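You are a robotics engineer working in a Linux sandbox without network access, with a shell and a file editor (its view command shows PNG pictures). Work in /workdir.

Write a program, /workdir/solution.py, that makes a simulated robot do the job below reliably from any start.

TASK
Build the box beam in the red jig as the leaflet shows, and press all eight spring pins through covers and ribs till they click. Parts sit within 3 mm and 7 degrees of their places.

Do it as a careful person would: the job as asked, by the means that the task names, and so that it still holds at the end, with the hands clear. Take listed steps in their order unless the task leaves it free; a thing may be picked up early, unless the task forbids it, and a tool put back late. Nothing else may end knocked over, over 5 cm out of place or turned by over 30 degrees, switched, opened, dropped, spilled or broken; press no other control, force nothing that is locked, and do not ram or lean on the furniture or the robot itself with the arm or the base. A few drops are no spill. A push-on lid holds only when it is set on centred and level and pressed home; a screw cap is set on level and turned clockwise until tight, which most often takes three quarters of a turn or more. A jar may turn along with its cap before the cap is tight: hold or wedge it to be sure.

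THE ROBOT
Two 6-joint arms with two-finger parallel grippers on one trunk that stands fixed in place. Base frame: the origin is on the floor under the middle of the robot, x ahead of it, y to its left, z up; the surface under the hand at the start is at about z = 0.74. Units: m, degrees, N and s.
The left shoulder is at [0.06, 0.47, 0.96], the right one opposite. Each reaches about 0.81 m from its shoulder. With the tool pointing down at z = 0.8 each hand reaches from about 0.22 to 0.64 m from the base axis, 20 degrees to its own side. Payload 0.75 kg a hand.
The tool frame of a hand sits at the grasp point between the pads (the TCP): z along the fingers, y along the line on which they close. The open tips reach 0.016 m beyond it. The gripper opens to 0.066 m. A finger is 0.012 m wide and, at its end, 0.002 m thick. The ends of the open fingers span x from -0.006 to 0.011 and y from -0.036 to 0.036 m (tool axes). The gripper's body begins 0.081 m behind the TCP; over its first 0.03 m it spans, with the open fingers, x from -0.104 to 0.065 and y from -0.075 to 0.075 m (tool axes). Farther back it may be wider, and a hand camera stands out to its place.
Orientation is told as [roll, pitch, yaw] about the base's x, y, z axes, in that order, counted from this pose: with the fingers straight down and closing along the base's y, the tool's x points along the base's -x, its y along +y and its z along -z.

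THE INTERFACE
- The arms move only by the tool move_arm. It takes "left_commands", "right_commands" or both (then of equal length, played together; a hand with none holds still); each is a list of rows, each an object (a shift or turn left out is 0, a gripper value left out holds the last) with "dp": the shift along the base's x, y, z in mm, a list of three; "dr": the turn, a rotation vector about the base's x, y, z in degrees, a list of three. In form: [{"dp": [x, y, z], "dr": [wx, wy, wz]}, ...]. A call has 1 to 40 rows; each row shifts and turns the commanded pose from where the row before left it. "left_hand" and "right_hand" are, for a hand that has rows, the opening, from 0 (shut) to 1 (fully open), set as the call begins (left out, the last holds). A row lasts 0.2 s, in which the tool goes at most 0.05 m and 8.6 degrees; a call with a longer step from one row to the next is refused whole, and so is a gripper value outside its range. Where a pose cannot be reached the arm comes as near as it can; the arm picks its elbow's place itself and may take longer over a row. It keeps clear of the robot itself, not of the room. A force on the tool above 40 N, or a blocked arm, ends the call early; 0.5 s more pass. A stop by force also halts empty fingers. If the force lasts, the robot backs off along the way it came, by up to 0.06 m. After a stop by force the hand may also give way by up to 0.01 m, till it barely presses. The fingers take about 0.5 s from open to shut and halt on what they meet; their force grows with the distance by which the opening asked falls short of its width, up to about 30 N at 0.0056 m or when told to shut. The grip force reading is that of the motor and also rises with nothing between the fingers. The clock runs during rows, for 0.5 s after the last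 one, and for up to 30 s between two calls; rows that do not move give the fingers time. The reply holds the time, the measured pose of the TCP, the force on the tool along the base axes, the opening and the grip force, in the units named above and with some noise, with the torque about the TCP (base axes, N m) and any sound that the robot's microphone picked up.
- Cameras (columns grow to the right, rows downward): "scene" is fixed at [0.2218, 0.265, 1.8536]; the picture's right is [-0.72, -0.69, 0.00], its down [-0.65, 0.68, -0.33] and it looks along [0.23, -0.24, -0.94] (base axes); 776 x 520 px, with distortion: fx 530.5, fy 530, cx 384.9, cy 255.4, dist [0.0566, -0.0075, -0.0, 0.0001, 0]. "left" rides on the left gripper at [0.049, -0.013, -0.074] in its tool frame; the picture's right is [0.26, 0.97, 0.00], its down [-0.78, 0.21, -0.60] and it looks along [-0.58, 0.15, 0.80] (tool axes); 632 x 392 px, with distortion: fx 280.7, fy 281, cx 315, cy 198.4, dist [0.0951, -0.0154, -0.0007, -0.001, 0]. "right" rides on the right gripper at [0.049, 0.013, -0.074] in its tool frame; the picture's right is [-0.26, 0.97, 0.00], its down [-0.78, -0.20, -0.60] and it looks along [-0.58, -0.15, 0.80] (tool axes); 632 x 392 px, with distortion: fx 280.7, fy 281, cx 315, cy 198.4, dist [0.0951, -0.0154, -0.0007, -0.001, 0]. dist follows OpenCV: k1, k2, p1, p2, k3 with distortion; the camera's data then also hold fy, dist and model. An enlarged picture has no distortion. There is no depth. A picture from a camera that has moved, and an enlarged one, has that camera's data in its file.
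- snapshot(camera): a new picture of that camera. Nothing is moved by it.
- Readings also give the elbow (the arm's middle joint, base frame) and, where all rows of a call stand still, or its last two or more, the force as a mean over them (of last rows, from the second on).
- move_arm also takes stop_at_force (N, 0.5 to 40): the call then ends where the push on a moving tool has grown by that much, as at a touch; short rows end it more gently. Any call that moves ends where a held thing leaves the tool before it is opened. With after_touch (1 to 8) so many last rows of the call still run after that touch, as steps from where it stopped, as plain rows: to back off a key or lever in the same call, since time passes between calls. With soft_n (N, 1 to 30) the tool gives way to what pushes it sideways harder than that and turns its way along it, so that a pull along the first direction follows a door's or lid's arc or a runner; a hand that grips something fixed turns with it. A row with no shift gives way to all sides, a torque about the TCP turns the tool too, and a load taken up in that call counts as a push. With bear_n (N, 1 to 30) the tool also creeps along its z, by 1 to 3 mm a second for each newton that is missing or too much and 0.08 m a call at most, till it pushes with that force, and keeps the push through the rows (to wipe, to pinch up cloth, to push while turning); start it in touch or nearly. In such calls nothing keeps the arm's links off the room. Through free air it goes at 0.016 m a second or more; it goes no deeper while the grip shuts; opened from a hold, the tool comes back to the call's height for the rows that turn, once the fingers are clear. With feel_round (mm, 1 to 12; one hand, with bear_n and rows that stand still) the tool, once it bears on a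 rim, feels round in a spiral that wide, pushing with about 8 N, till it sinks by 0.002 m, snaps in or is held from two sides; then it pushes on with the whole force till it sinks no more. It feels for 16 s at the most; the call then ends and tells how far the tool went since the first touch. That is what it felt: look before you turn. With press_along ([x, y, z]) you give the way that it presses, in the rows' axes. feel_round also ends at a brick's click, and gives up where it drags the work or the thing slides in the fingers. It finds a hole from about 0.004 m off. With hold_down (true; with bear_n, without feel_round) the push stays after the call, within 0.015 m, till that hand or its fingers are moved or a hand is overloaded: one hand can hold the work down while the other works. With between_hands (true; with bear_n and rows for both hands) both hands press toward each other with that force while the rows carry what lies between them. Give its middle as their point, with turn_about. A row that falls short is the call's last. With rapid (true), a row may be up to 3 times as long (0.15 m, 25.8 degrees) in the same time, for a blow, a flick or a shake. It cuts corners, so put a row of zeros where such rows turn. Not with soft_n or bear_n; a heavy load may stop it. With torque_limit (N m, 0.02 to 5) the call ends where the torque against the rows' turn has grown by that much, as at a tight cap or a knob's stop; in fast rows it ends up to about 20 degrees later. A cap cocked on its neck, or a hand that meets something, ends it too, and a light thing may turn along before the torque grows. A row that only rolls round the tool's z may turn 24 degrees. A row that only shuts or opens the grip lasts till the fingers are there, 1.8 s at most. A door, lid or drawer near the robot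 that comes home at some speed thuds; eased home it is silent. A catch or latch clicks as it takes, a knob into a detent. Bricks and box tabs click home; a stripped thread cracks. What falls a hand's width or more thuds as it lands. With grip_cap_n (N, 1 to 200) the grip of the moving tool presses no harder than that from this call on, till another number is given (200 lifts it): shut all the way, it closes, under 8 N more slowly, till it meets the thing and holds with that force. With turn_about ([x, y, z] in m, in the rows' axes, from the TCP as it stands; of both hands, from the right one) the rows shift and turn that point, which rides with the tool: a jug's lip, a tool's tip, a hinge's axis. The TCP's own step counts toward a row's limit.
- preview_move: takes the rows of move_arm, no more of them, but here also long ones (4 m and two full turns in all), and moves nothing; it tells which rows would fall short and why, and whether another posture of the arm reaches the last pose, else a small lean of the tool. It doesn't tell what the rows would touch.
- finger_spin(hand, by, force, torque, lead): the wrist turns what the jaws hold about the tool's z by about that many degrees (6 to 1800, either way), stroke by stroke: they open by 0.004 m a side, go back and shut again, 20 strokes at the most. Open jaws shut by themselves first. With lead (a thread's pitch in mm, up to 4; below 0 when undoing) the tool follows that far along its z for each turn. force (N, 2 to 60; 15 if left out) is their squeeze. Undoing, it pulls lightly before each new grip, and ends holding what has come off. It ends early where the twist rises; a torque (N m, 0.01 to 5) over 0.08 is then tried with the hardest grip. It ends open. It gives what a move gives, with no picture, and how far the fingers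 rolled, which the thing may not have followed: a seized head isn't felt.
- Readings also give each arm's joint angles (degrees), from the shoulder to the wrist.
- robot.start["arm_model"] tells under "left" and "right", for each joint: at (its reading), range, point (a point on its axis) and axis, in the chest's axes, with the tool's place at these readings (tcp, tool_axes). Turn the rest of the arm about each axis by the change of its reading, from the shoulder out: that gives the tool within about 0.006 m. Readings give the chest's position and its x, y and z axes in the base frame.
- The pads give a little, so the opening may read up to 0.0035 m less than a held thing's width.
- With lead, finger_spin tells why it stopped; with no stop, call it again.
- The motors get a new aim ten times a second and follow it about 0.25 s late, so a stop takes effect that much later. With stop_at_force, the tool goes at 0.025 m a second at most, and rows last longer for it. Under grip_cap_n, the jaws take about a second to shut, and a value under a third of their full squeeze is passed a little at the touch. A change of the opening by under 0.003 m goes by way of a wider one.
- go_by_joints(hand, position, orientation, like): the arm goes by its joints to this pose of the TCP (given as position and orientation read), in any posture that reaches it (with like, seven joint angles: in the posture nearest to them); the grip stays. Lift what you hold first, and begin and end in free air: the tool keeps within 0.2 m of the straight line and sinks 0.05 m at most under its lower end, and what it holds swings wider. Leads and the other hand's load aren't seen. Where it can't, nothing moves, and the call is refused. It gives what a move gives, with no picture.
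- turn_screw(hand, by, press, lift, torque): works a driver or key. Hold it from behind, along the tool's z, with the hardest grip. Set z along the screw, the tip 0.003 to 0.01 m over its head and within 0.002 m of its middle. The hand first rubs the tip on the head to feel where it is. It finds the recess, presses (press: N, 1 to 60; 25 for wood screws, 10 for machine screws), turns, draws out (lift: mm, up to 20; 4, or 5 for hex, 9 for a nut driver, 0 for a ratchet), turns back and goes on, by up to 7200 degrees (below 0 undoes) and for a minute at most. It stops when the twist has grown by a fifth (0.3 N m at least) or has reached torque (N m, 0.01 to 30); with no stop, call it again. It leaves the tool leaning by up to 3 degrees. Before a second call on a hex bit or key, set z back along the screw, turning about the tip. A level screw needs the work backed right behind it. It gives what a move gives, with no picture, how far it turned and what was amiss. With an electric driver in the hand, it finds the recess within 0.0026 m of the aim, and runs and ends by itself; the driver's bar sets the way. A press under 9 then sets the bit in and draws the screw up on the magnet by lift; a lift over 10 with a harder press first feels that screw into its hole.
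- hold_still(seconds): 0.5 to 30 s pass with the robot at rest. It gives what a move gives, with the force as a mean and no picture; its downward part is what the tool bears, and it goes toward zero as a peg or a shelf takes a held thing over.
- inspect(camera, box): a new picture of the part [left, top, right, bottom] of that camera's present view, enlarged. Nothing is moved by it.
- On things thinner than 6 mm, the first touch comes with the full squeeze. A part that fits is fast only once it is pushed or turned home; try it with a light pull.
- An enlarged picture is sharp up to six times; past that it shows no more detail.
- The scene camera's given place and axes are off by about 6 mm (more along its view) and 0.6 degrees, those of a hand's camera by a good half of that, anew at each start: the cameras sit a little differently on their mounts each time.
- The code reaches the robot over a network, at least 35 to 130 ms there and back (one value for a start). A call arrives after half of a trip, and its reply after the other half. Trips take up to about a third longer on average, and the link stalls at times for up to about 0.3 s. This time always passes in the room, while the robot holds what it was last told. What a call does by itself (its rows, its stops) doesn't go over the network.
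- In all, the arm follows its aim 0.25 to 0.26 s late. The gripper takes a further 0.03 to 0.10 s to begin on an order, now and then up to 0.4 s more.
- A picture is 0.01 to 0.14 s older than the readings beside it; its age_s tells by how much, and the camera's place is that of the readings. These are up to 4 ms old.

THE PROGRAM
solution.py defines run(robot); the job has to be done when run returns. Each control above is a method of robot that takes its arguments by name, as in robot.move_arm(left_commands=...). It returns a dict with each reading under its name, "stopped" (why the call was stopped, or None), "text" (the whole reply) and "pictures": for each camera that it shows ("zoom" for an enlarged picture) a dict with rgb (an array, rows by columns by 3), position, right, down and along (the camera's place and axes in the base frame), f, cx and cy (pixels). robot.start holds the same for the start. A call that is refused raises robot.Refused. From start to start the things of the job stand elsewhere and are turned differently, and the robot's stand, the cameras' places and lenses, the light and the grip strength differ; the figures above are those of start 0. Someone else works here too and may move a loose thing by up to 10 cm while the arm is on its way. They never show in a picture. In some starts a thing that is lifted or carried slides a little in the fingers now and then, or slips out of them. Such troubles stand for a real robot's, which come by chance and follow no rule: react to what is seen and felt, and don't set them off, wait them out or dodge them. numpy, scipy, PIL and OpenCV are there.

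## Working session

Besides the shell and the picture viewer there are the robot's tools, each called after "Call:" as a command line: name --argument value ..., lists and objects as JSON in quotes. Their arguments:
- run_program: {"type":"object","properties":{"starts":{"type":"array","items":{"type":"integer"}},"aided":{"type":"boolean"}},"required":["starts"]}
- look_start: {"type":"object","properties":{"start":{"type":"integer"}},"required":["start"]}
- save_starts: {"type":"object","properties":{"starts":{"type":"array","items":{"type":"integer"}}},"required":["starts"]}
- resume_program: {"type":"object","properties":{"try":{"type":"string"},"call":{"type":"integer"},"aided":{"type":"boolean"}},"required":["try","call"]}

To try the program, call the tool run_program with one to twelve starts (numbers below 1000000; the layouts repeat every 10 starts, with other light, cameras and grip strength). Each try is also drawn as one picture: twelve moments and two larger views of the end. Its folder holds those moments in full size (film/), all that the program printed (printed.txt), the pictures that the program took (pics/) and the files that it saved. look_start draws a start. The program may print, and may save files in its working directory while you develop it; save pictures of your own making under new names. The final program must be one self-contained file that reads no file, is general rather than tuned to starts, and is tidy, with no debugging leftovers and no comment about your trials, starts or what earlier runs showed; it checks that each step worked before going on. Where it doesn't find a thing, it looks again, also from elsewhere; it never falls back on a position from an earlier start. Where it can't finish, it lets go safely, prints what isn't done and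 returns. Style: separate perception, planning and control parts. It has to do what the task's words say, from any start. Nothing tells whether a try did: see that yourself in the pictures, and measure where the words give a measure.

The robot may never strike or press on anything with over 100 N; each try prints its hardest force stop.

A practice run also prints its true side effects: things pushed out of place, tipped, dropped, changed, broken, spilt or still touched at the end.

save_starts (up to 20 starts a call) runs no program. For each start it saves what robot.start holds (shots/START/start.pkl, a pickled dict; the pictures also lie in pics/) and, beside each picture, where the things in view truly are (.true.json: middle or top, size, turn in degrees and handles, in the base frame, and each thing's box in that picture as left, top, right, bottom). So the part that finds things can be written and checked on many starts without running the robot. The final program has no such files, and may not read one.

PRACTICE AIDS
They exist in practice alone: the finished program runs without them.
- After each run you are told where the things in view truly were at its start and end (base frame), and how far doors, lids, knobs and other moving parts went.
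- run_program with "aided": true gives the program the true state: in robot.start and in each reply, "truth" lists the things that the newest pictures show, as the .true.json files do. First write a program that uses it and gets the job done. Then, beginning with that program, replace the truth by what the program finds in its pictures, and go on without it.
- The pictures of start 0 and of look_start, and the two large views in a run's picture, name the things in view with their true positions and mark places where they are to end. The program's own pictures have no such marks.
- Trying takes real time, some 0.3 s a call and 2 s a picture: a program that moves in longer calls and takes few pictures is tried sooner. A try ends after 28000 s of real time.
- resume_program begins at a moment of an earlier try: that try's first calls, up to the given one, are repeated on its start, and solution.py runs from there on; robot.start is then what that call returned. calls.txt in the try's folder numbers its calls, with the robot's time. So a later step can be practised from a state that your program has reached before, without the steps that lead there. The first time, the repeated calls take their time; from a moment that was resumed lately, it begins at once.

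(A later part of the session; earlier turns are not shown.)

```bash
cd /workdir && sed -n 330,671p src/e_planning.py
```

```text
        source.cost += (np.maximum(np.array(loads) + 0.6 - SHOULDER_STRENGTH, 0) / 0.6) ** 2
    return sources


def taking_cost(models, kind, at, room, limit=np.inf):
    return min(source.easiest(limit)[1] for source in takings(models, kind, at, room))


class Move:
    """One carry of a part: who takes it and how, and whether it goes to its goal, the table or the other hand."""

    def __init__(self, cost, source, index, destination, final=False, taker=None):
        place, grasp = source.cost[:, index].argmin(), source.grasps[index]
        self.cost, self.side = cost, source.model.side
        self.twist, self.taking_cost = source.twists[place], source.cost[place, index]
        self.grasp = Grasp(grasp.tool, grasp.point, grasp.width, 0, grasp.fine and abs(self.twist[1]) < 20, grasp.twist)
        self.approach = inverse(source.poses[place]) @ source.tools[place, index]
        self.opening = source.openings[place, index]
        self.destination, self.final, self.taker = destination, final, taker

    def rank(self):
        return self.cost - 2.5 * self.final

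    def still_fits(self, model, kind, at, room):
        """Whether the grasp is about as good with the part in this pose; the opening is picked anew."""
        reach = Reach(model, kind, [self.grasp], [at], room, SPARES, twists=[self.twist])
        reach.check(0, 0)
        self.opening = reach.openings[0, 0]
        return reach.cost[0, 0] < self.taking_cost + 2.5


def direct_move(source, goal):
    """Takes the part to its goal in the grasp in which it is picked up; the goal has the source's grasps."""
    while True:
        twists = source.twists[source.cost.argmin(0)]
        total = source.cost.min(0) + goal.cost.min(0) + source.own + 3 * twists.any(1)
        total[~source.fine | (np.abs(twists[:, 1]) > 20)] = np.inf
        index = total.argmin()
        if not np.isfinite(total[index]):
            return None
        if source.check_best(index) and goal.check_best(index):
            return Move(total[index], source, index, goal.poses[goal.cost[:, index].argmin()], final=True)


def staged_move(source, put, take, goal, spot_costs, limit):
    """Sets the part down where an arm can take it again in a grasp that suits the goal."""
    while True:
        first, second = source.cost.min(0) + source.own / 2 + put.cost, take.cost + goal.cost.min(0) + goal.own
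        total = first.min(1) + second.min(1) + spot_costs
        spot = total.argmin()
        if not total[spot] < limit:
            return None
        one, two = first[spot].argmin(), second[spot].argmin()
        if source.check_best(one) and goal.check_best(two) and put.check(spot, one) and take.check(spot, two):
            return Move(total[spot], source, one, put.poses[spot])


def handed_move(source, give, take, goal, spot_costs, limit):
    """Holds the part out so that the other hand can take it in a grasp that suits the goal.

    From a rough grasp any fine one is a gain, even if it doesn't suit the goal.
    """
    meeting = np.full((len(give.grasps), len(take.grasps)), np.inf)
    for giving, taking in zip(give.cost + spot_costs[:, None], take.cost):
        meeting = np.minimum(meeting, giving[:, None] + taking)
    meeting[give.tools[0, :, :3, 2] @ take.tools[0, :, :3, 2].T > 0.3] = np.inf
    tried, detour = set(), np.where(source.fine, np.inf, 8)[:, None]
    while True:
        picking = source.cost.min(0) + source.own / 2
        total = meeting + picking[:, None] + np.minimum(goal.cost.min(0), detour) + goal.own
        one, two = np.unravel_index(total.argmin(), total.shape)
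        if not total[one, two] < limit:
            return None
        if not (source.check_best(one) and goal.check_best(two)):
            continue
        spot = (give.cost[:, one] + take.cost[:, two] + spot_costs).argmin()
        opening = min(take.grasps[two].width + 16, FULL_OPENING)
        if (one, two) in tried:
            taking = Reach(take.model, take.kind, [take.grasps[two]], [take.poses[spot]], take.room, (16,))
            taking.openings[0, 0] = opening
            return Move(total[one, two], source, one, give.poses[spot], taker=Move(0, taking, 0, None))
        giver = Room([(hand_shape(min(give.grasps[one].width + 16, FULL_OPENING), give.model.side),
                       give.tools[spot, one])])
        hand, tool = hand_shape(opening, take.model.side), take.tools[spot, two]
        least = 12
        for by in (0 * Z, -20 * tool[:3, 2], -45 * tool[:3, 2], 20 * give.tools[spot, one, :3, 2], 12 * Z, -12 * Z):
            least = min(least, giver.clearance(hand, shifted(tool, by), 12)) if least > 4 else 0
        meeting[one, two] += ((12 - least) / 6) ** 2 if least > 4 else np.inf
        tried.add((one, two))


def meeting_spots(kind):
    """Poses in which a part can be held out between the arms, and a cost for not being upright."""
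    ups = [up for up in itertools.product((0, 1, -1), repeat=3) if any(up)]
    leans = [turn(unit(np.cross(up, Z) + 1e-6 * X) * angle_between(up, Z)) for up in ups]
    spots = [shifted(pose(rotation=about_z(yaw) @ lean) @ pose(-kind.centre), (x, y, 920))
             for lean in leans for yaw in range(0, 360, 30) for x, y in ((340, 0), (400, 50), (400, -50))]
    return spots, np.array([0.7 * (spot[2, 2] < 0.9) + 3 * (kind is not BAFFLE) for spot in spots])


def pressing_move(models, at, room):
    """The best pinch of a standing pin's plunger in which the fingers' lowest corners bear on its collar."""
    collar, grasps, moves = PIN_COLLAR * Z, [], []
    for grasp in fan([(collar, 0)], Y, Z, 7, 0)[2:]:
        corner = min(([x, 0, 16] for x in (-2.5, 7.5)), key=lambda corner: grasp.tool[2, :3] @ corner)
        tool = shifted(grasp.tool, collar - carry(grasp.tool, corner))
        grasps.append(Grasp(tool, collar, 7, (angle_between(tool[:3, 2], -Z) / 40) ** 2))
    poses = [at @ level_pose((0, 0, 0), yaw) for yaw in range(0, 180, 12)]
    for model in models:
        reach = Reach(model, PIN, grasps, poses, room, (14, 9), 15 * Z, held=True)
        index, cost = reach.easiest()
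        if np.isfinite(cost):
            moves.append(Move(cost, reach, index, at))
            moves[-1].approach = inverse(at) @ reach.tools[reach.cost[:, index].argmin(), index]
    return min(moves, key=Move.rank, default=None)


class Push:
    """A push with shut fingers: the tool's pose at its beginning, its way, and where the part should end.

    It has a cost of its own, and that of getting hold of the part afterwards.
    """

    def __init__(self, own, afterwards, side, approach, way, outcome):
        self.own, self.afterwards = own, afterwards
        self.side, self.approach, self.way, self.outcome = side, approach, way, outcome

    def cost(self):
        return self.own + self.afterwards


def pushed(kind, at, room, contact, way):
    """Where a part goes if a fingertip that touches it at a point goes a level way; None if it would jam.

    A pin doesn't swing round the fingertip as the others do: it rolls on, in a wide arc round its thinner end.
    """
    inertia = (np.ptp(kind.shape.corners(), axis=0) ** 2).sum() / 16
    contact = carry(inverse(at), contact)
    for step in [way / 6] * 6:
        middle = kind.middle(at)
        lever = (carry(at, contact) - middle) * [1, 1, 0]
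        slide = step if kind is PIN else (inertia * step + lever * (lever @ step)) / (inertia + lever @ lever)
        spin = np.cross(at[:3, 2], slide) * Z / 220 if kind is PIN else np.cross(lever, slide) / inertia
        at = pose(middle + slide, turn(np.degrees(spin))) @ shifted(at, -middle)
    asides = [0 * way] + [length * about_z(angle) @ unit(way) for length in (3, 7) for angle in (0, 45, -45, 90, -90)]
    ends = (shifted(at, aside) for aside in asides)
    return next((end for end in ends if room.clearance(kind.shape, end, 1) > -0.5), None)


def pushing_tools(model, contact):
    """Poses of the shut hand in which its fingertips are over a point, and as low as that point."""
    rotations = np.array([stance(model, contact, tilt, swing, roll) for tilt in (0, 12, 22, 30, 37, 43, 49, 55)
                          for swing in range(-60, 61, 15) if tilt or not swing for roll in range(-150, 151, 30)])
    tips = hand_shape(0, model.side).solids[0][:4] @ rotations.transpose(0, 2, 1)
    return np.array([pose(contact - [*tip.mean(0)[:2], tip[:, 2].min()], rotation)
                     for tip, rotation in zip(tips, rotations)])


def push_start(model, kind, at, room, contact, way):
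    """The best pose of the shut hand beside a point of a part from which it can go that way, and its cost."""
    hand, own, tools = hand_shape(0, model.side), Room([(kind.shape, at)]), pushing_tools(model, contact)
    costs = sum(model.strain(model.joints(pose(by) @ tools)) for by in (-8 * unit(way), way, HOVER * Z)) / 3
    costs[(tools[:, 2, :3] @ hand.corners().T).min(1) + tools[:, 2, 3] < TABLE] = np.inf
    choices = [(np.inf, 0, None)]
    for k in [k for k in np.argsort(costs + np.arange(len(tools)) / 400)[:90] if costs[k] < 9]:
        starts = (shifted(tools[k], -back * unit(way)) for back in (4, 6, 9, 13, 18))
        start = next((start for start in starts
                      if all(own.clearance(hand, shifted(start, rise * Z), 2) > 1.2 for rise in (0, 8, 20))), None)
        if start is None:
            continue
        extremes = np.array([shifted(start, by) for by in (-2 * Z, HOVER * Z, way + 4 * unit(way))])
        least, strain = 4, model.strain(model.joints(extremes))
        for by in (0 * Z, 8 * Z, 20 * Z, way / 2, way, way + 8 * Z):
            least = min(least, room.clearance(hand, shifted(start, by), 4)) if least > 0.5 else 0
        if least > 0.5 and np.isfinite(strain).all():
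            choices.append((strain.mean() / 2 + (4 - least) ** 2 / 4, k, start))
            if least > 3 or len(choices) > 8:
                break
    cost, _, start = min(choices)
    return cost, start


def pushing_points(kind, at):
    """Points round a part's foot, each with a direction in which it can be pushed there."""
    corners, points = carry(at, kind.shape.corners()), []
    if kind is PIN:
        along, middle = unit(at[:3, 2] * [1, 1, 0]), np.r_[kind.middle(at)[:2], corners[:, 2].min()]
        return ([(middle + 2 * along - 6 * across, across) for across in (np.cross(Z, along), np.cross(along, Z))]
                + [(middle - PIN_LENGTH / 2 * end, about_z(swing) @ end)
                   for end in (along, -along) for swing in (0, 22, -22)])
    outline = np.insert(cv2.convexHull(corners[:, :2].astype(np.float32))[:, 0], 2, corners[:, 2].min(), axis=1)
    for a, b in zip(outline, np.roll(outline, -1, 0)):
        for point in np.linspace(a, b, int(np.linalg.norm(b - a) / 10) + 3)[1:-1]:
            if all(np.linalg.norm(point - other) > 0.12 * np.ptp(outline, axis=0).max() for other, _ in points):
                points.append((point, unit(np.cross(Z, b - a))))
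    return [(point, about_z(swing) @ inward) for point, inward in points for swing in (0, 25, -25)]


def push_options(models, kind, at, room, table_edge):
    """For each point and direction the push of the best length, as (point, way, outcome); the most promising first."""
    options = []
    for contact, direction in pushing_points(kind, at):
        outcomes = []
        for length in (12, 22, 35, 55):
            outcome = pushed(kind, at, room, contact, length * direction)
            if outcome is None or abs(gap(at, outcome)[5]) > 65 or kind.middle(outcome)[0] < table_edge + 40:
                break
            sources = takings(models, kind, outcome, room, twisted=False)
            ease = min(min((source.cost + source.own).min() for source in sources), HOPELESS)
            outcomes.append((ease - room.clearance(kind.shape, outcome, 20) / 4 + length / 30, length, outcome))
        options += [(score, contact, length * direction, outcome) for score, length, outcome in sorted(outcomes)[:1]]
    return [option[1:] for option in sorted(options, key=lambda option: option[0])]


def freeing_push(models, kind, at, room, table_edge, tried=0, further=1):
    """A push after which, or after further ones, a part can be taken well. Once some were tried, others are chosen."""
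    pushes, tall = [], np.ptp(carry(at, kind.shape.corners())[:, 2]) > 10
    for contact, way, outcome in push_options(models, kind, at, room, table_edge):
        for model, height in itertools.product(models, (1.5, 5, 8)[:1 + 2 * tall]):
            cost, start = push_start(model, kind, at, room, contact + height * Z, way)
            if start is not None:
                ends = (pushed(kind, at, room, contact, share * way) for share in (0.75, 1.2))
                costs = [np.inf if end is None else taking_cost(models, kind, end, room, HOPELESS) for end in ends]
                pushes.append(Push(cost + height / 10, np.minimum(costs, HOPELESS).mean(), model.side,
                                   inverse(at) @ start, way + 4 * unit(way), outcome))
                break
        if len(pushes) >= 8 + tried or sum(push.cost() < 3 for push in pushes) > tried:
            break
    pushes.sort(key=Push.cost)
    for push in pushes[:4] if pushes and further and pushes[0].cost() > 8 else []:
        following = freeing_push(models, kind, push.outcome, room, table_edge, 0, further - 1)
        push.afterwards = min(push.afterwards, following.cost() + 1 if following else np.inf)
    return sorted(pushes, key=Push.cost)[tried % len(pushes)] if pushes else None


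def free_table(room, nearest):
    """Places on the near part of the table, from that x on, and how far each lies from the things round it."""
    places = np.array([(x, y) for x in np.arange(nearest, 520, 22) for y in range(-396, 397, 22)])
    free = np.full(len(places), 200.0)
    for shape, _, _, corners in room.things:
        if shape is not PLATFORM:
            outline = cv2.convexHull(corners[:, :2].astype(np.float32))
            free = np.minimum(free, [-cv2.pointPolygonTest(outline, tuple(place), True) for place in places])
    return places, free


def table_spots(kind, room, table_edge):
    """Poses in which a part can be set down on free table, and a cost for being near other things."""
    radius = np.linalg.norm(carry(kind.rests[0], kind.shape.corners())[:, :2], axis=1).max()
    places, free = free_table(room, table_edge + radius + 15)
    costs = (np.maximum(radius + 45 - free, 0) / 30) ** 2 + (places[:, 0] < table_edge + radius + 30) * 0.2
    chosen = []
    for k in np.argsort(costs + np.abs(places[:, 1]) / 300):
        if free[k] > 0.7 * radius + 12 and all(np.linalg.norm(places[k] - places[j]) > 30 for j in chosen):
            chosen.append(k)
    spots = [(level_pose((*places[k], TABLE), yaw) @ kind.rests[0], costs[k], free[k] > radius + 10)
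             for k in chosen[:36] for yaw in range(0, 360 // len(kind.twins), 18)]
    spots = [(at, cost) for at, cost, roomy in spots if roomy or room.clearance(kind.shape, at, 10) >= 10]
    return [at for at, _ in spots], np.array([cost for _, cost in spots])


def dropping_tool(model, room, table_edge):
    """The hand pointing down, with its fingertips just over the freest part of the table that it reaches with ease."""
    places, free = free_table(room, table_edge + 60)
    tools = np.array([pose((*place, TABLE + 17), POINTING_DOWN) for place in places])
    strain = model.strain(model.joints(pose(50 * Z) @ tools))
    return tools[np.argmin(strain - np.minimum(free, places[:, 0] - table_edge - 30).clip(None, 90) / 10)]


def stands_in_hole(at, home):
    return np.linalg.norm((at - home)[:2, 3]) < 3 and at[2, 3] - home[2, 3] < 11 and angle_between(at[:3, 2], Z) < 12


def sunk(at, home):
    """Whether a pin is deeper in its hole than it gets without being pressed."""
    return np.linalg.norm((at - home)[:2, 3]) < 6 and at[2, 3] - home[2, 3] < 5.5


class Goal:
    """A part's place in the beam: the poses that fill it, and how far above them the part first meets the rest."""

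    def __init__(self, kind, in_channel, rise):
        self.kind, self.in_channel, self.rise = kind, in_channel, rise

    def filled(self, channel):
        return self.kind.shape, channel @ self.in_channel

    def poses(self, channel):
        turns = [level_pose((0, 0, 0), yaw) for yaw in range(0, 360, 12)] if self.kind is PIN else self.kind.twins
        return [channel @ self.in_channel @ twin for twin in turns]


class Planner:
    """Finds the first carry of the cheapest way that takes a part to its goal.

    If other goals come first, the part is laid ready for the time when their parts are in the room too.
    """

    def __init__(self, models, goal, earlier_goals, channel, shapes, table_edge):
        self.models, self.goal, self.kind, self.table_edge = models, goal, goal.kind, table_edge
        self.room, self.later_room = Room(shapes), Room(shapes + [other.filled(channel) for other in earlier_goals])
        self.poses, self.due = goal.poses(channel), not earlier_goals
        self.ends = [self.end(model, GRASPS[self.kind]) for model in models]

    def end(self, model, grasps, held=False):
        """The grasps at the goal. A cover is rolled toward the far wall there, which takes more reach."""
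        lift = (self.goal.rise + 12) * Z + 18 * X * (self.kind is COVER)
        return Reach(model, self.kind, grasps, self.poses, self.later_room, (4,), lift, held=held)

    def from_table(self, at, failures):
        sources = takings(self.models, self.kind, at, self.room, failures)
        moves = [direct_move(source, self.end(source.model, source.grasps)) for source in sources * self.due]
        return self.best(sources, list(filter(None, moves)))

    def from_hand(self, model, grasp):
        source = Reach(model, self.kind, [grasp], self.poses[:1], self.room, (4,), held=True)
        source.cost[:], source.openings[0, 0] = 0, None
        move = self.due and direct_move(source, self.end(model, [grasp], held=True))
        return move if move and move.cost < 8 else self.best([source], [move] if move else [])

    def best(self, sources, moves):
        """The best of these moves, and of those that lead to the goal by way of the table or of the other hand."""
        def limit():
            return min([move.rank() for move in moves], default=60)

        sources = [source for source in sources if np.isfinite(source.easiest()[1])]
        if sources and self.kind is not BAFFLE and limit() > 0.3:
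            poses, costs = table_spots(self.kind, self.later_room, self.table_edge)
            takes = [(Reach(end.model, self.kind, end.grasps, poses, self.later_room, (20,)), end)
                     for end in self.ends if poses and np.isfinite(end.cost).any()]
            for source in sources * bool(takes):
                put = Reach(source.model, self.kind, source.grasps, poses, self.room, (20,), held=source.held)
                for take, end in takes:
                    moves += filter(None, [staged_move(source, put, take, end, costs, limit())])
        if self.kind in (RIB, BAFFLE, COVER) and limit() > (0.3 if self.kind is BAFFLE else 6):
            poses, costs = meeting_spots(self.kind)
            for source, end in itertools.product(sources, self.ends):
                if end.model is not source.model:
                    give, take = (Reach(reach.model, self.kind, reach.grasps, poses, Room([]), (20,), 0 * Z)
                                  for reach in (source, end))
                    moves += filter(None, [handed_move(source, give, take, end, costs, limit())])
        return min(moves, key=Move.rank, default=None)
```

```bash
cd /workdir && cat dev/lean.py dev/t_lean.py dev/ck.py dev/vis.py; sed -n 1,299p src/c1_fitting.py
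```

```text
from ck import *
def leans(run):
    f=open('/workdir/runs/%s/lean.pkl'%run,'rb'); out=[]
    while True:
        try: n,(png,fo,mid,cam,scr),things,idx,place,reach,truth=U(f).load()
        except EOFError: return out
        v=View(dict(f=fo,cx=mid[0],cy=mid[1],rgb=cv2.imdecode(png,1)),cam); v.screens=scr
        out.append(dict(n=n,view=v,things=things,thing=things[idx],place=place,reach=reach,truth=truth))
from lean import *
import ck as _ck
for nm in ('fit_shape','likeliest_fit'): setattr(_ck,nm,{'fit_shape':_ck._fit,'likeliest_fit':_ck._lik}[nm])
import vis
vis.fit_shape=_ck._fit
def truth_off(l,kind,at):
    T=[(1000*np.array(t['centre']),t['yaw'],t['tilt']) for t in l['truth'] if kind.name in t['name']]
    if not T: return 'no truth'
    c,yaw,tilt=min(T,key=lambda t:np.linalg.norm(t[0]-kind.middle(at)))
    return '%s tilt %.0f/%.0f'%(f1(kind.middle(at)-c),angle_between(at[:3,2],Z),tilt)
for run in sys.argv[1:]:
    b=Bench.__new__(Bench)
    for l in leans(run):
        b.things=l['things']; t0=time.time(); th=l['thing']; place=np.r_[l['place'][:2],max(l['place'][2],TABLE) if len(l['place'])>2 and l['place'][2]<830 else TABLE+30]
        F=b.leaning_fits(l['view'],th,place,l['reach'])
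        print(run[-2:],l['n'],th.kind.name,place.round(),'t%.1f'%(time.time()-t0),' | '.join('%.2f(%.2f/%.2f) %s'%(f.merit,f.support,f.firmness,truth_off(l,th.kind,f.at)) for f in F[:2] if f.merit>0.36),flush=True)
from vis import *
exec(open('/workdir/dev/tail.py').read())
SPY[0]=object()
def ck(path): return U(open('/workdir/runs/'+path,'rb')).load()[0]
def fits(run):
    f=open('/workdir/runs/%s/fits.pkl'%run,'rb'); out=[]
    while True:
        try: n,who,name,vs,shape,guess,spread,screens,at=U(f).load()
        except EOFError: return out
        views=[]
        for png,fo,mid,cam,scr in vs:
            v=View(dict(f=fo,cx=mid[0],cy=mid[1],rgb=cv2.imdecode(png,1)),cam); v.screens=scr; views.append(v)
        out.append(dict(n=n,who=who,name=name,view=v,views=views,shape=shape,guess=guess,spread=spread,screens=screens,at=at))
import sys,pickle,time,glob
sys.path[:0]=['/workdir/dev']
exec(''.join(open(p).read() for p in sorted(glob.glob('/workdir/src/*.py'))))
from mont import montage
np.set_printoptions(precision=2,suppress=True,linewidth=170)
def overlay(view,items,scale=1,img=None):
    im=cv2.resize(view.rgb[:,:,::-1],None,fx=scale,fy=scale,interpolation=cv2.INTER_CUBIC).copy() if img is None else img
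    for shape,at,*rest in items:
        t=Trace(view,shape,at,rest[0] if rest else (),count=2000)
        if not len(t.points): continue
        px,n,_=t.linearise(at); off,st=t.match(px,n,1.5)
        for p,o,s in zip(px,off,st):
            c=(0,255,0) if s>0.3 and abs(o)<1.3 else (0,0,255)
            q=((p+0.5)*scale-0.5).round().astype(int); im[q[1],q[0]]=c
            if scale>1: im[q[1]:q[1]+2,q[0]:q[0]+2]=c
    return im
def load(run,zoom=True):
    L=pickle.load(open(f'/workdir/runs/{run}/log.pkl','rb'))
    return [l for l in L if l[0]=='pic' and (not zoom or 'dist' not in l[3])]

# ======================================================================================
# PERCEPTION: pictures, and shapes fitted to their edges
# ======================================================================================


class View:
    """A picture without distortion, with its camera's pose (x right, y down, z along the view)."""

    DIRECTIONS = 8

    def __init__(self, picture, camera=None):
        self.f, self.middle = picture["f"], np.array([picture["cx"], picture["cy"]])
        self.rgb = picture["rgb"]
        if "dist" in picture:
            lens = np.array([[self.f, 0, picture["cx"]], [0, picture["fy"], picture["cy"]], [0, 0, 1]])
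            plain = np.array([[self.f, 0, picture["cx"]], [0, self.f, picture["cy"]], [0, 0, 1]])
            maps = cv2.initUndistortRectifyMap(lens, np.array(picture["dist"]), None, plain,
                                               self.rgb.shape[1::-1], cv2.CV_32FC1)
            self.rgb = cv2.remap(self.rgb, *maps, cv2.INTER_LINEAR, borderMode=cv2.BORDER_REPLICATE)
        self.size = np.array(self.rgb.shape[1::-1])
        self.camera = told_camera(picture) if camera is None else camera
        self.screens, self.seen = [], np.ones(self.size[::-1], bool)
        self._slopes, self._maps = None, {}

    def lens(self):
        return np.array([[self.f, 0, self.middle[0]], [0, self.f, self.middle[1]], [0, 0, 1]])

    def warp_to(self, other):
        """The map from this picture's pixels to those of another from the same viewpoint."""
        return other.lens() @ other.camera[:3, :3].T @ self.camera[:3, :3] @ np.linalg.inv(self.lens())

    def round_about(self, shape, at, margin):
        """The part of the picture that shows a shape, with a margin in pixels."""
        pixels = self.project(carry(at, shape.corners()))
        low = np.clip(pixels.min(0) - margin, 0, self.size - 32).astype(int)
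        high = np.clip(pixels.max(0) + margin, low + 32, self.size).astype(int)
        part = View({"f": self.f, "cx": self.middle[0] - low[0], "cy": self.middle[1] - low[1],
                     "rgb": self.rgb[low[1]:high[1], low[0]:high[0]]}, self.camera)
        part.screens = self.screens
        return part

    def box_round(self, shape, at, zoom):
        """The box of an enlarged picture that has a shape in its middle."""
        pixels = self.project(carry(at, shape.corners())).clip(0, self.size)
        size = self.size * np.clip(((np.ptp(pixels, axis=0) + 30) / self.size).max(), 1 / zoom, 1)
        corner = np.clip((pixels.min(0) + pixels.max(0) - size) / 2, 0, self.size - size)
        return np.r_[corner, corner + size].astype(int).tolist()

    def project(self, points):
        local = carry(inverse(self.camera), points)
        return self.middle + self.f * local[..., :2] / np.maximum(local[..., 2:], 1.0)

    def shows(self, pixels, border=3):
        return ((pixels > border) & (pixels < self.size - 1 - border)).all(-1)

    def on_level(self, pixels, height):
        """Where the rays of these pixels meet a level plane."""
        flat = (np.asarray(pixels, float) - self.middle) / self.f
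        rays = np.concatenate([flat, np.ones_like(flat[..., :1])], -1) @ self.camera[:3, :3].T
        return self.camera[:3, 3] + rays * (height - self.camera[2, 3]) / np.minimum(rays[..., 2:], -1e-3)

    def hidden(self, points, screens, margin):
        """Which points lie behind one of the screens, each a (shape, pose)."""
        out = np.zeros(len(points), bool)
        for shape, at in screens:
            back = inverse(at)
            rest = np.flatnonzero(~out)
            out[rest] = shape.hides(carry(back, points[rest]), carry(back, self.camera[:3, 3]), margin)
        return out

    def slopes(self):
        """Slopes of the colours' logarithms along columns and rows, in units of the picture's grain."""
        if self._slopes is None:
            level = cv2.GaussianBlur(np.log(self.rgb.astype(np.float32) + 30), (0, 0), 0.8)
            pair = [cv2.Sobel(level, -1, 1, 0) / 8, cv2.Sobel(level, -1, 0, 1) / 8]
            grain = np.median(np.sqrt((pair[0][::3, ::3] ** 2 + pair[1][::3, ::3] ** 2).sum(-1)))
            self._slopes = [s / max(4 * float(grain), 0.02) for s in pair]
        return self._slopes

    def edge_maps(self, shrink):
        """For each direction, how much of an edge lies near each cell of shrink x shrink pixels."""
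        if shrink not in self._maps:
            gx, gy = self.slopes()
            xx, xy, yy = (cv2.transform(a, np.ones((1, 3), np.float32)) for a in (gx * gx, gx * gy, gy * gy))
            strength = np.sqrt(xx + yy)
            strength = np.maximum(strength - 0.3, 0) / (strength + 1)
            bins = np.rint(np.arctan2(2 * xy, xx - yy) / (2 * np.pi) * self.DIRECTIONS).astype(int) % self.DIRECTIONS
            cell = np.ones((shrink, shrink), np.uint8)
            maps = [cv2.dilate(strength * (bins == k), cell)[shrink // 2::shrink, shrink // 2::shrink]
                    for k in range(self.DIRECTIONS)]
            maps = [np.maximum(maps[k], 0.6 * np.maximum(maps[k - 1], maps[(k + 1) % self.DIRECTIONS]))
                    for k in range(self.DIRECTIONS)]
            self._maps[shrink] = np.array([cv2.GaussianBlur(np.pad(m, 1), (0, 0), 0.7) for m in maps])
        return self._maps[shrink]


def told_camera(picture):
    axes = np.column_stack([picture["right"], picture["down"], picture["along"]])
    return pose(1000 * np.asarray(picture["position"]), Rotation.from_matrix(axes).as_matrix())


class Trace:
    """Points on those edges of a shape that one view sees when the shape has about the given pose."""

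    def __init__(self, view, shape, at, screens=(), count=350):
        self.view = view
        edges = shape.edges_from(carry(inverse(at), view.camera[:3, 3]))
        ends = carry(at, edges)
        depth = np.maximum(((ends - view.camera[:3, 3]) @ view.camera[:3, 2]).mean(1), 30)
        pixels = view.project(ends)
        length = np.minimum(np.linalg.norm(pixels[:, 1] - pixels[:, 0], axis=1),
                            np.linalg.norm(edges[:, 1] - edges[:, 0], axis=1) * view.f / depth * 1.5)
        spacing = np.clip(length.sum() / (4 * count), 3.0, 9.0)
        many = np.where(length > 0.8, np.ceil(length / spacing), 0).astype(int)
        edge = np.repeat(np.arange(len(edges)), many)
        part = (np.arange(len(edge)) - np.repeat(np.cumsum(many) - many, many) + 0.5) / many[edge]
        along = edges[edge, 1] - edges[edge, 0]
        points = edges[edge, 0] + part[:, None] * along
        world = carry(at, points)
        ahead = (world - view.camera[:3, 3]) @ view.camera[:3, 2] > 20
        keep = np.flatnonzero(view.shows(view.project(world)) & ahead)
        keep = keep[~view.hidden(world[keep], view.screens, 1.0)]
        keep = keep[~view.hidden(world[keep], [(shape, at)], -0.12)]
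        keep = keep[~view.hidden(world[keep], screens, -0.12)]
        self.points, self.along = points[keep], along[keep] / np.linalg.norm(along[keep], axis=1, keepdims=True)
        self.weight = (length / np.maximum(many, 1) / spacing)[edge[keep]]
        self.weight /= np.maximum(self._overlaps(at, spacing) @ self.weight, 1)

    def _overlaps(self, at, spacing):
        """How far each two points stand for the same piece of line in the picture."""
        pixels, normal = (a.astype(np.float32) for a in self.linearise(at)[:2])
        across, along = (np.abs(way @ pixels.T - (way * pixels).sum(1)[:, None])
                         for way in (normal, normal[:, ::-1] * [1, -1]))
        return np.maximum(1 - along / spacing, 0) * (across < 1.5) * (np.abs(normal @ normal.T) > 0.9)

    def linearise(self, at):
        """Pixels, edge normals, and the pixels' change with a nudge of the pose."""
        camera = self.view.camera
        arm = self.points @ at[:3, :3].T
        local = (arm + at[:3, 3] - camera[:3, 3]) @ camera[:3, :3]
        flat = local[:, :2] / local[:, 2:]
        by_shift = (camera[:3, :2].T[None] - flat[:, :, None] * camera[:3, 2]) * (self.view.f / local[:, 2, None, None])
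        by_turn = np.cross(arm[:, None], by_shift) * (np.pi / 180)
        tangent = np.einsum("nij,nj->ni", by_shift, self.along @ at[:3, :3].T)
        normal = tangent[:, ::-1] * [1, -1] / np.maximum(np.linalg.norm(tangent, axis=1, keepdims=True), 1e-9)
        return self.view.middle + self.view.f * flat, normal, np.concatenate([by_shift, by_turn], 2)

    def match(self, pixels, normal, reach):
        """For each point the offset along its normal to the likeliest edge within reach, and its strength."""
        half = int(np.ceil(2 * reach)) + 1
        offsets = np.arange(-half, half + 1, dtype=np.float32)
        probes = (pixels[:, None] + offsets[:, None] * normal[:, None]).astype(np.float32)
        gx, gy = (cv2.remap(s, probes, None, cv2.INTER_LINEAR) for s in self.view.slopes())
        nx, ny = (normal[:, k, None, None].astype(np.float32) for k in (0, 1))
        across = np.sqrt(((gx * nx + gy * ny) ** 2).sum(-1))
        clean = np.maximum(across - 1.5 * np.sqrt(((gy * nx - gx * ny) ** 2).sum(-1)), 0)[:, 1:-1]
        before, here, after = across[:, :-2], across[:, 1:-1], across[:, 2:]
        strength = np.where((here >= before) & (here > after), clean / (clean + 1), 0)
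        best = (strength * np.exp(-0.5 * (offsets[1:-1] / reach) ** 2)).argmax(1)
        pick = (np.arange(len(best)), best)
        bend = np.minimum(before[pick] - 2 * here[pick] + after[pick], -1e-6)
        return offsets[1:-1][best] + np.clip(0.5 * (before[pick] - after[pick]) / bend, -0.5, 0.5), strength[pick]


class Fit:
    """A fitted pose, its covariance, and the share of its edges (0 to 1) that the pictures bear out.

    Its firmness is that share for the direction of shift that is borne out least.
    """

    def __init__(self, at, spread, support=0.0, firmness=0.0, points=0):
        self.at, self.spread, self.support, self.firmness, self.points = at, spread, support, firmness, points
        self.merit = (2 * support + firmness) / 3

    def shows(self, kind, expected=None):
        """Whether a thing of that kind is there. It takes less to believe that of one that is where expected."""
        unmoved = expected is not None and kind.apart(self.at, expected) < 3.5
        least = kind.clarity * (0.83 if unmoved else 1)
        return self.support > 0.6 or self.support > least and self.firmness > 0.72 * least

    def differs_from(self, other):
        away = gap(other.at, self.at)
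        return away @ np.linalg.solve(self.spread + other.spread, away) > 9


def doubt(shift, turns, axes=None, lever=(0, 0, 0)):
    """Covariance of a nudge from deviations along and about some axes. The lever leads from pivot to origin."""
    both = np.kron(np.eye(2), np.eye(3) if axes is None else axes[:3, :3])
    both[:3, 3:] = np.cross(both[3:, 3:].T, lever).T * (np.pi / 180)
    return both @ np.diag(np.r_[np.broadcast_to(shift, 3), np.broadcast_to(turns, 3)] ** 2.0) @ both.T


def doubt_along(direction, shift):
    return np.outer(*[np.r_[shift * unit(direction), 0, 0, 0]] * 2)


def refine(traces, at, guess, spread, reaches):
    """Pulls the traced edges onto the pictures' edges, within ever smaller reaches (pixels)."""
    prior = np.linalg.inv(spread)
    for reach in reaches:
        normal_matrix, pull = prior.copy(), prior @ gap(at, guess)
        found, total = np.zeros((3, 3)), 0.5 * np.eye(3)
        for trace in traces:
            pixels, normal, change = trace.linearise(at)
            offset, strength = trace.match(pixels, normal, reach)
            rows = np.einsum("ni,nij->nj", normal, change)
            weight = trace.weight * strength / (1 + (offset / (0.7 * reach)) ** 2) * (0.25 / max(1.0, reach / 1.5))
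            normal_matrix += (rows.T * weight) @ rows
            pull += rows.T @ (weight * offset)
            shifts = rows[:, :3] / np.maximum(np.linalg.norm(rows[:, :3], axis=1, keepdims=True), 1e-9)
            found += (shifts.T * trace.weight * strength * np.exp(-0.5 * (offset / 1.2) ** 2)) @ shifts
            total += (shifts.T * trace.weight) @ shifts
        at = nudged(at, np.linalg.solve(normal_matrix, pull))
    support, spare = np.trace(found) / np.trace(total), 0.01 * np.trace(total) * np.eye(3)
    firmness = np.linalg.eigvals(np.linalg.solve(total + spare, found + support * (spare + 0.5 * np.eye(3)))).real.min()
    return Fit(at, np.linalg.inv(normal_matrix), support, firmness, np.trace(total))


def likely_nudges(traces, at, spread, many):
    """Searches the doubt round a pose from coarse to fine; gives the best distinct nudges."""
    random = np.random.default_rng(1)
    root = np.linalg.cholesky(spread)
    probes = []
    for trace in traces:
        pixels, normal, change = trace.linearise(at)
        some = random.permutation(len(pixels))[:220]
        bins = np.rint(np.arctan2(normal[some, 1], normal[some, 0]) / np.pi * View.DIRECTIONS).astype(int)
        probes.append((trace.view, pixels[some].astype(np.float32), bins % View.DIRECTIONS,
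                       (change[some] @ root).astype(np.float32), trace.weight[some] * len(pixels) / len(some)))
    moves = np.concatenate([p[3].reshape(-1, 6) for p in probes])
    gains, modes = np.linalg.eigh(2 * moves.T.astype(float) @ moves / len(moves))
    gains = np.sqrt(np.maximum(gains, 1e-9))

    def scores(draws, shrink):
        total = np.zeros(len(draws))
        for view, pixels, bins, change, weight in probes:
            maps = view.edge_maps(shrink)
            cells = (pixels[:, :, None] + change @ draws.T.astype(np.float32)) / shrink + 1
            column = np.clip(cells[:, 0], 0, maps.shape[2] - 1).astype(np.int32)
            row = np.clip(cells[:, 1], 0, maps.shape[1] - 1).astype(np.int32)
            total += weight @ maps.ravel()[(bins[:, None] * maps.shape[1] + row) * maps.shape[2] + column]
        return total / sum(p[4].sum() for p in probes) * (1 - 0.006 * (draws ** 2).sum(1))

    def distinct(draws, score, apart, most):
        places, chosen = draws @ modes * gains, []
        score = score.copy()
        while len(chosen) < most and score.max() > -1e8:
            chosen.append(score.argmax())
            score[np.linalg.norm(places - places[chosen[-1]], axis=1) < apart] = -1e9
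        return draws[chosen]

    shrink = next((s for s in (2, 4, 8) if np.prod(np.maximum(3 * gains / s, 1)) < 12000), 16)
    draws = np.vstack([np.zeros(6), 1.2 * random.standard_normal((4000, 6))])
    for _ in range(2):
        best = distinct(draws, scores(draws, shrink), 1.5 * shrink, 24)
        jitter = random.standard_normal((len(best), 50, 6)) * np.minimum(0.6 * shrink / gains, 0.6)
        draws = np.vstack([best, (best[:, None] + jitter @ modes.T).reshape(-1, 6)])
    while shrink > 2:
        shrink //= 2
        best = distinct(draws, scores(draws, shrink), 2.0 * shrink, 16)
        jitter = random.standard_normal((len(best), 70, 6)) * np.minimum(0.7 * shrink / gains, 0.5)
        draws = np.vstack([best, (best[:, None] + jitter @ modes.T).reshape(-1, 6)])
    return distinct(draws, scores(draws, shrink), 3.0, many) @ root.T


def fit_shape(views, shape, guess, spread, screens=(), tries=6):
    """The pose near the guess in which the shape's edges agree best with the views."""

    def traces_at(at):
        return [t for t in (Trace(view, shape, at, screens) for view in views) if len(t.points) >= 12]

    def merit(fit):
        away = gap(guess, fit.at)
        return fit.merit * (1 - 0.004 * away @ np.linalg.solve(spread, away))

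    traces = traces_at(guess)
    if not traces:
        return Fit(guess, spread)
    fits = [refine(traces, nudged(guess, step), guess, spread, (3, 2, 1.5, 1.2))
            for step in likely_nudges(traces, guess, spread, tries)]
    finals = []
    for fit in sorted(fits, key=merit, reverse=True)[:2]:
        traces = traces_at(fit.at)
        if traces:
            finals.append(refine(traces, fit.at, guess, spread, (2.5, 2, 1.5, 1.2, 1.0)))
    return max(finals, key=merit) if finals else Fit(guess, spread)


def likeliest_fit(views, kind, guess, spreads, screens=()):
    """Fits with ever wider doubts. A wider fit counts only if the views bear it out clearly better."""
    fits = []
    for spread in spreads:
        fits.append(fit_shape(views, kind.shape, guess, spread, screens))
        top = max(fits, key=lambda fit: fit.merit)
        if len(fits) > 1 and top.merit > 0.5:
            break
    return next(fit for fit in fits
                if fit.merit > top.merit - (0.09 if fit.shows(kind) and not fit.differs_from(top) else 0.04))
```

```bash
cd /workdir && n=$(grep -n 'DROP' runs/048_start85/printed.txt | tail -1 | cut -d: -f1); tail -n +$((n-3)) runs/048_start85/printed.txt | sed 's/  */ /g' | grep -v 'glide\|seen_pl\|leaning_fits\|LEANING\|FITS baffle $' | cut -c1-220 | head -50
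```

```text
 [504] hold #0 0.69/0.67 0.69/0.64 d [-0.1 0.0 0.1 -0.1 0.1 -0.1] TRUE[5.8 -0.7 0.1]
BUILD IN baffle [-128. 0. 2.] by right t52H bend 74
DROP baffle travel at [487.9 -72.0 997.2]
 [507] move_arm: heard: thud
!! [509] dropped on purpose
dropped on purpose
SURVEY baf[486 190 741] cov[ 363 -293 748] cov[ 495 -367 749] pin[302 306 746] pin[632 -64 747] pin[292 -85 746] pin[ 411 -195 746] pin[276 52 746] pin[ 676 -133 747] pin[ 490 -141 747] pin[ 447 -121 746]
!! [524] no hand gets at the baffle
no hand gets at the baffle
SEARCH ['baffle']
 [537] look_at [486. 190. 770.] from [-37. 65. 186.]
 [537] FITS baffle 0.29 [494. 186. 818.] t70 TRUE[-10.9 -1.7 32.9] | 0.20 [509. 180. 760.] t109 TRUE[4.3 -7.8 -24.6]
 [539] look_at [552. 378. 770.] from [-47. 34. 163.]
 [539] FITS baffle 0.33 [551. 383. 779.] t10
 [541] look_at [ 400. -110. 740.] from [ 11. 57. 208.]
 [541] FITS baffle 0.41 [228. -29. 731.] t79 | 0.39 [224. -25. 727.] t52 | 0.35 [228. -27. 732.] t86
 [544] look_at [ 650. -110. 740.] from [-85. 124. 238.]
 [544] FITS baffle 0.40 [568. 48. 773.] t15
 [549] look_at [ 720. -350. 740.] from [-50. -32. 208.]
 [549] FITS baffle 0.19 [ 558. -276. 751.] t91
 [551] look_at [ 560. -520. 740.] from [ -0. -57. 191.]
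 [553] look_at [ 400. -350. 740.] from [-58. -5. 190.]
 [553] FITS baffle 0.29 [ 516. -273. 748.] t83 | 0.25 [ 517. -273. 753.] t83
 [555] look_at [400. 110. 740.] from [-10. -60. 205.]
 [555] FITS baffle 0.56 [242. 32. 779.] t90 | 0.45 [226. 34. 771.] t76 | 0.37 [468. 150. 795.] t90
 [557] look_at [242. 32. 779.] from [-122. -47. 190.]
 [559] look_at [650. 110. 740.] from [ -57. -161. 259.]
 [559] FITS baffle 0.51 [499. 9. 821.] t49 | 0.47 [497. 4. 798.] t95 | 0.44 [498. 13. 819.] t62
 [561] look_at [499. 9. 821.] from [-78. -50. 141.]
 [561] FITS baffle 0.39 [518. 5. 803.] t95 | 0.32 [503. 2. 795.] t91 | 0.26 [503. -18. 797.] t90
 [566] look_at [720. 350. 740.] from [-50. 30. 210.]
 [569] look_at [560. 520. 740.] from [ 37. -45. 193.]
 [571] look_at [400. 350. 740.] from [-40. 41. 194.]
 [571] FITS baffle 0.19 [475. 203. 759.] t95
 [573] look_at [486. 190. 770.] from [-126. -34. 188.]
 [575] look_at [552. 378. 770.] from [-106. -77. 130.]
 [577] look_at [486. 190. 770.] from [ 28. -73. 215.]
 [577] FITS baffle 0.14 [505. 175. 784.] t83 TRUE[0.1 -12.6 -1.3]
 [579] look_at [552. 378. 770.] from [ 52. -29. 166.]
 [579] FITS baffle 0.34 [553. 374. 779.] t8
SURVEY baf[486 190 741]LOST cov[ 363 -293 748] cov[ 495 -367 749] pin[302 306 746] pin[632 -64 747] pin[292 -85 746] pin[ 411 -195 746] pin[276 51 746] pin[ 676 -133 747] pin[ 490 -141 747] pin[ 447 -120 747]
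!! [579] no baffle is to be seen
no baffle is to be seen
SEARCH ['baffle']
 [595] look_at [486. 190. 770.] from [-37. 66. 184.]
 [595] FITS baffle 0.25 [495. 176. 820.] t90 TRUE[-10.1 -11.6 34.9] | 0.15 [515. 202. 780.] t91 TRUE[10.1 14.0 -5.4]
 [597] look_at [552. 378. 770.] from [-47. 35. 164.]
 [599] look_at [ 400. -110. 740.] from [ 13. 57. 209.]
 [599] FITS baffle 0.40 [228. -29. 731.] t78 | 0.37 [228. -32. 732.] t81 | 0.34 [224. -34. 727.] t55
 [602] look_at [ 650. -110. 740.] from [-83. 126. 239.]
```

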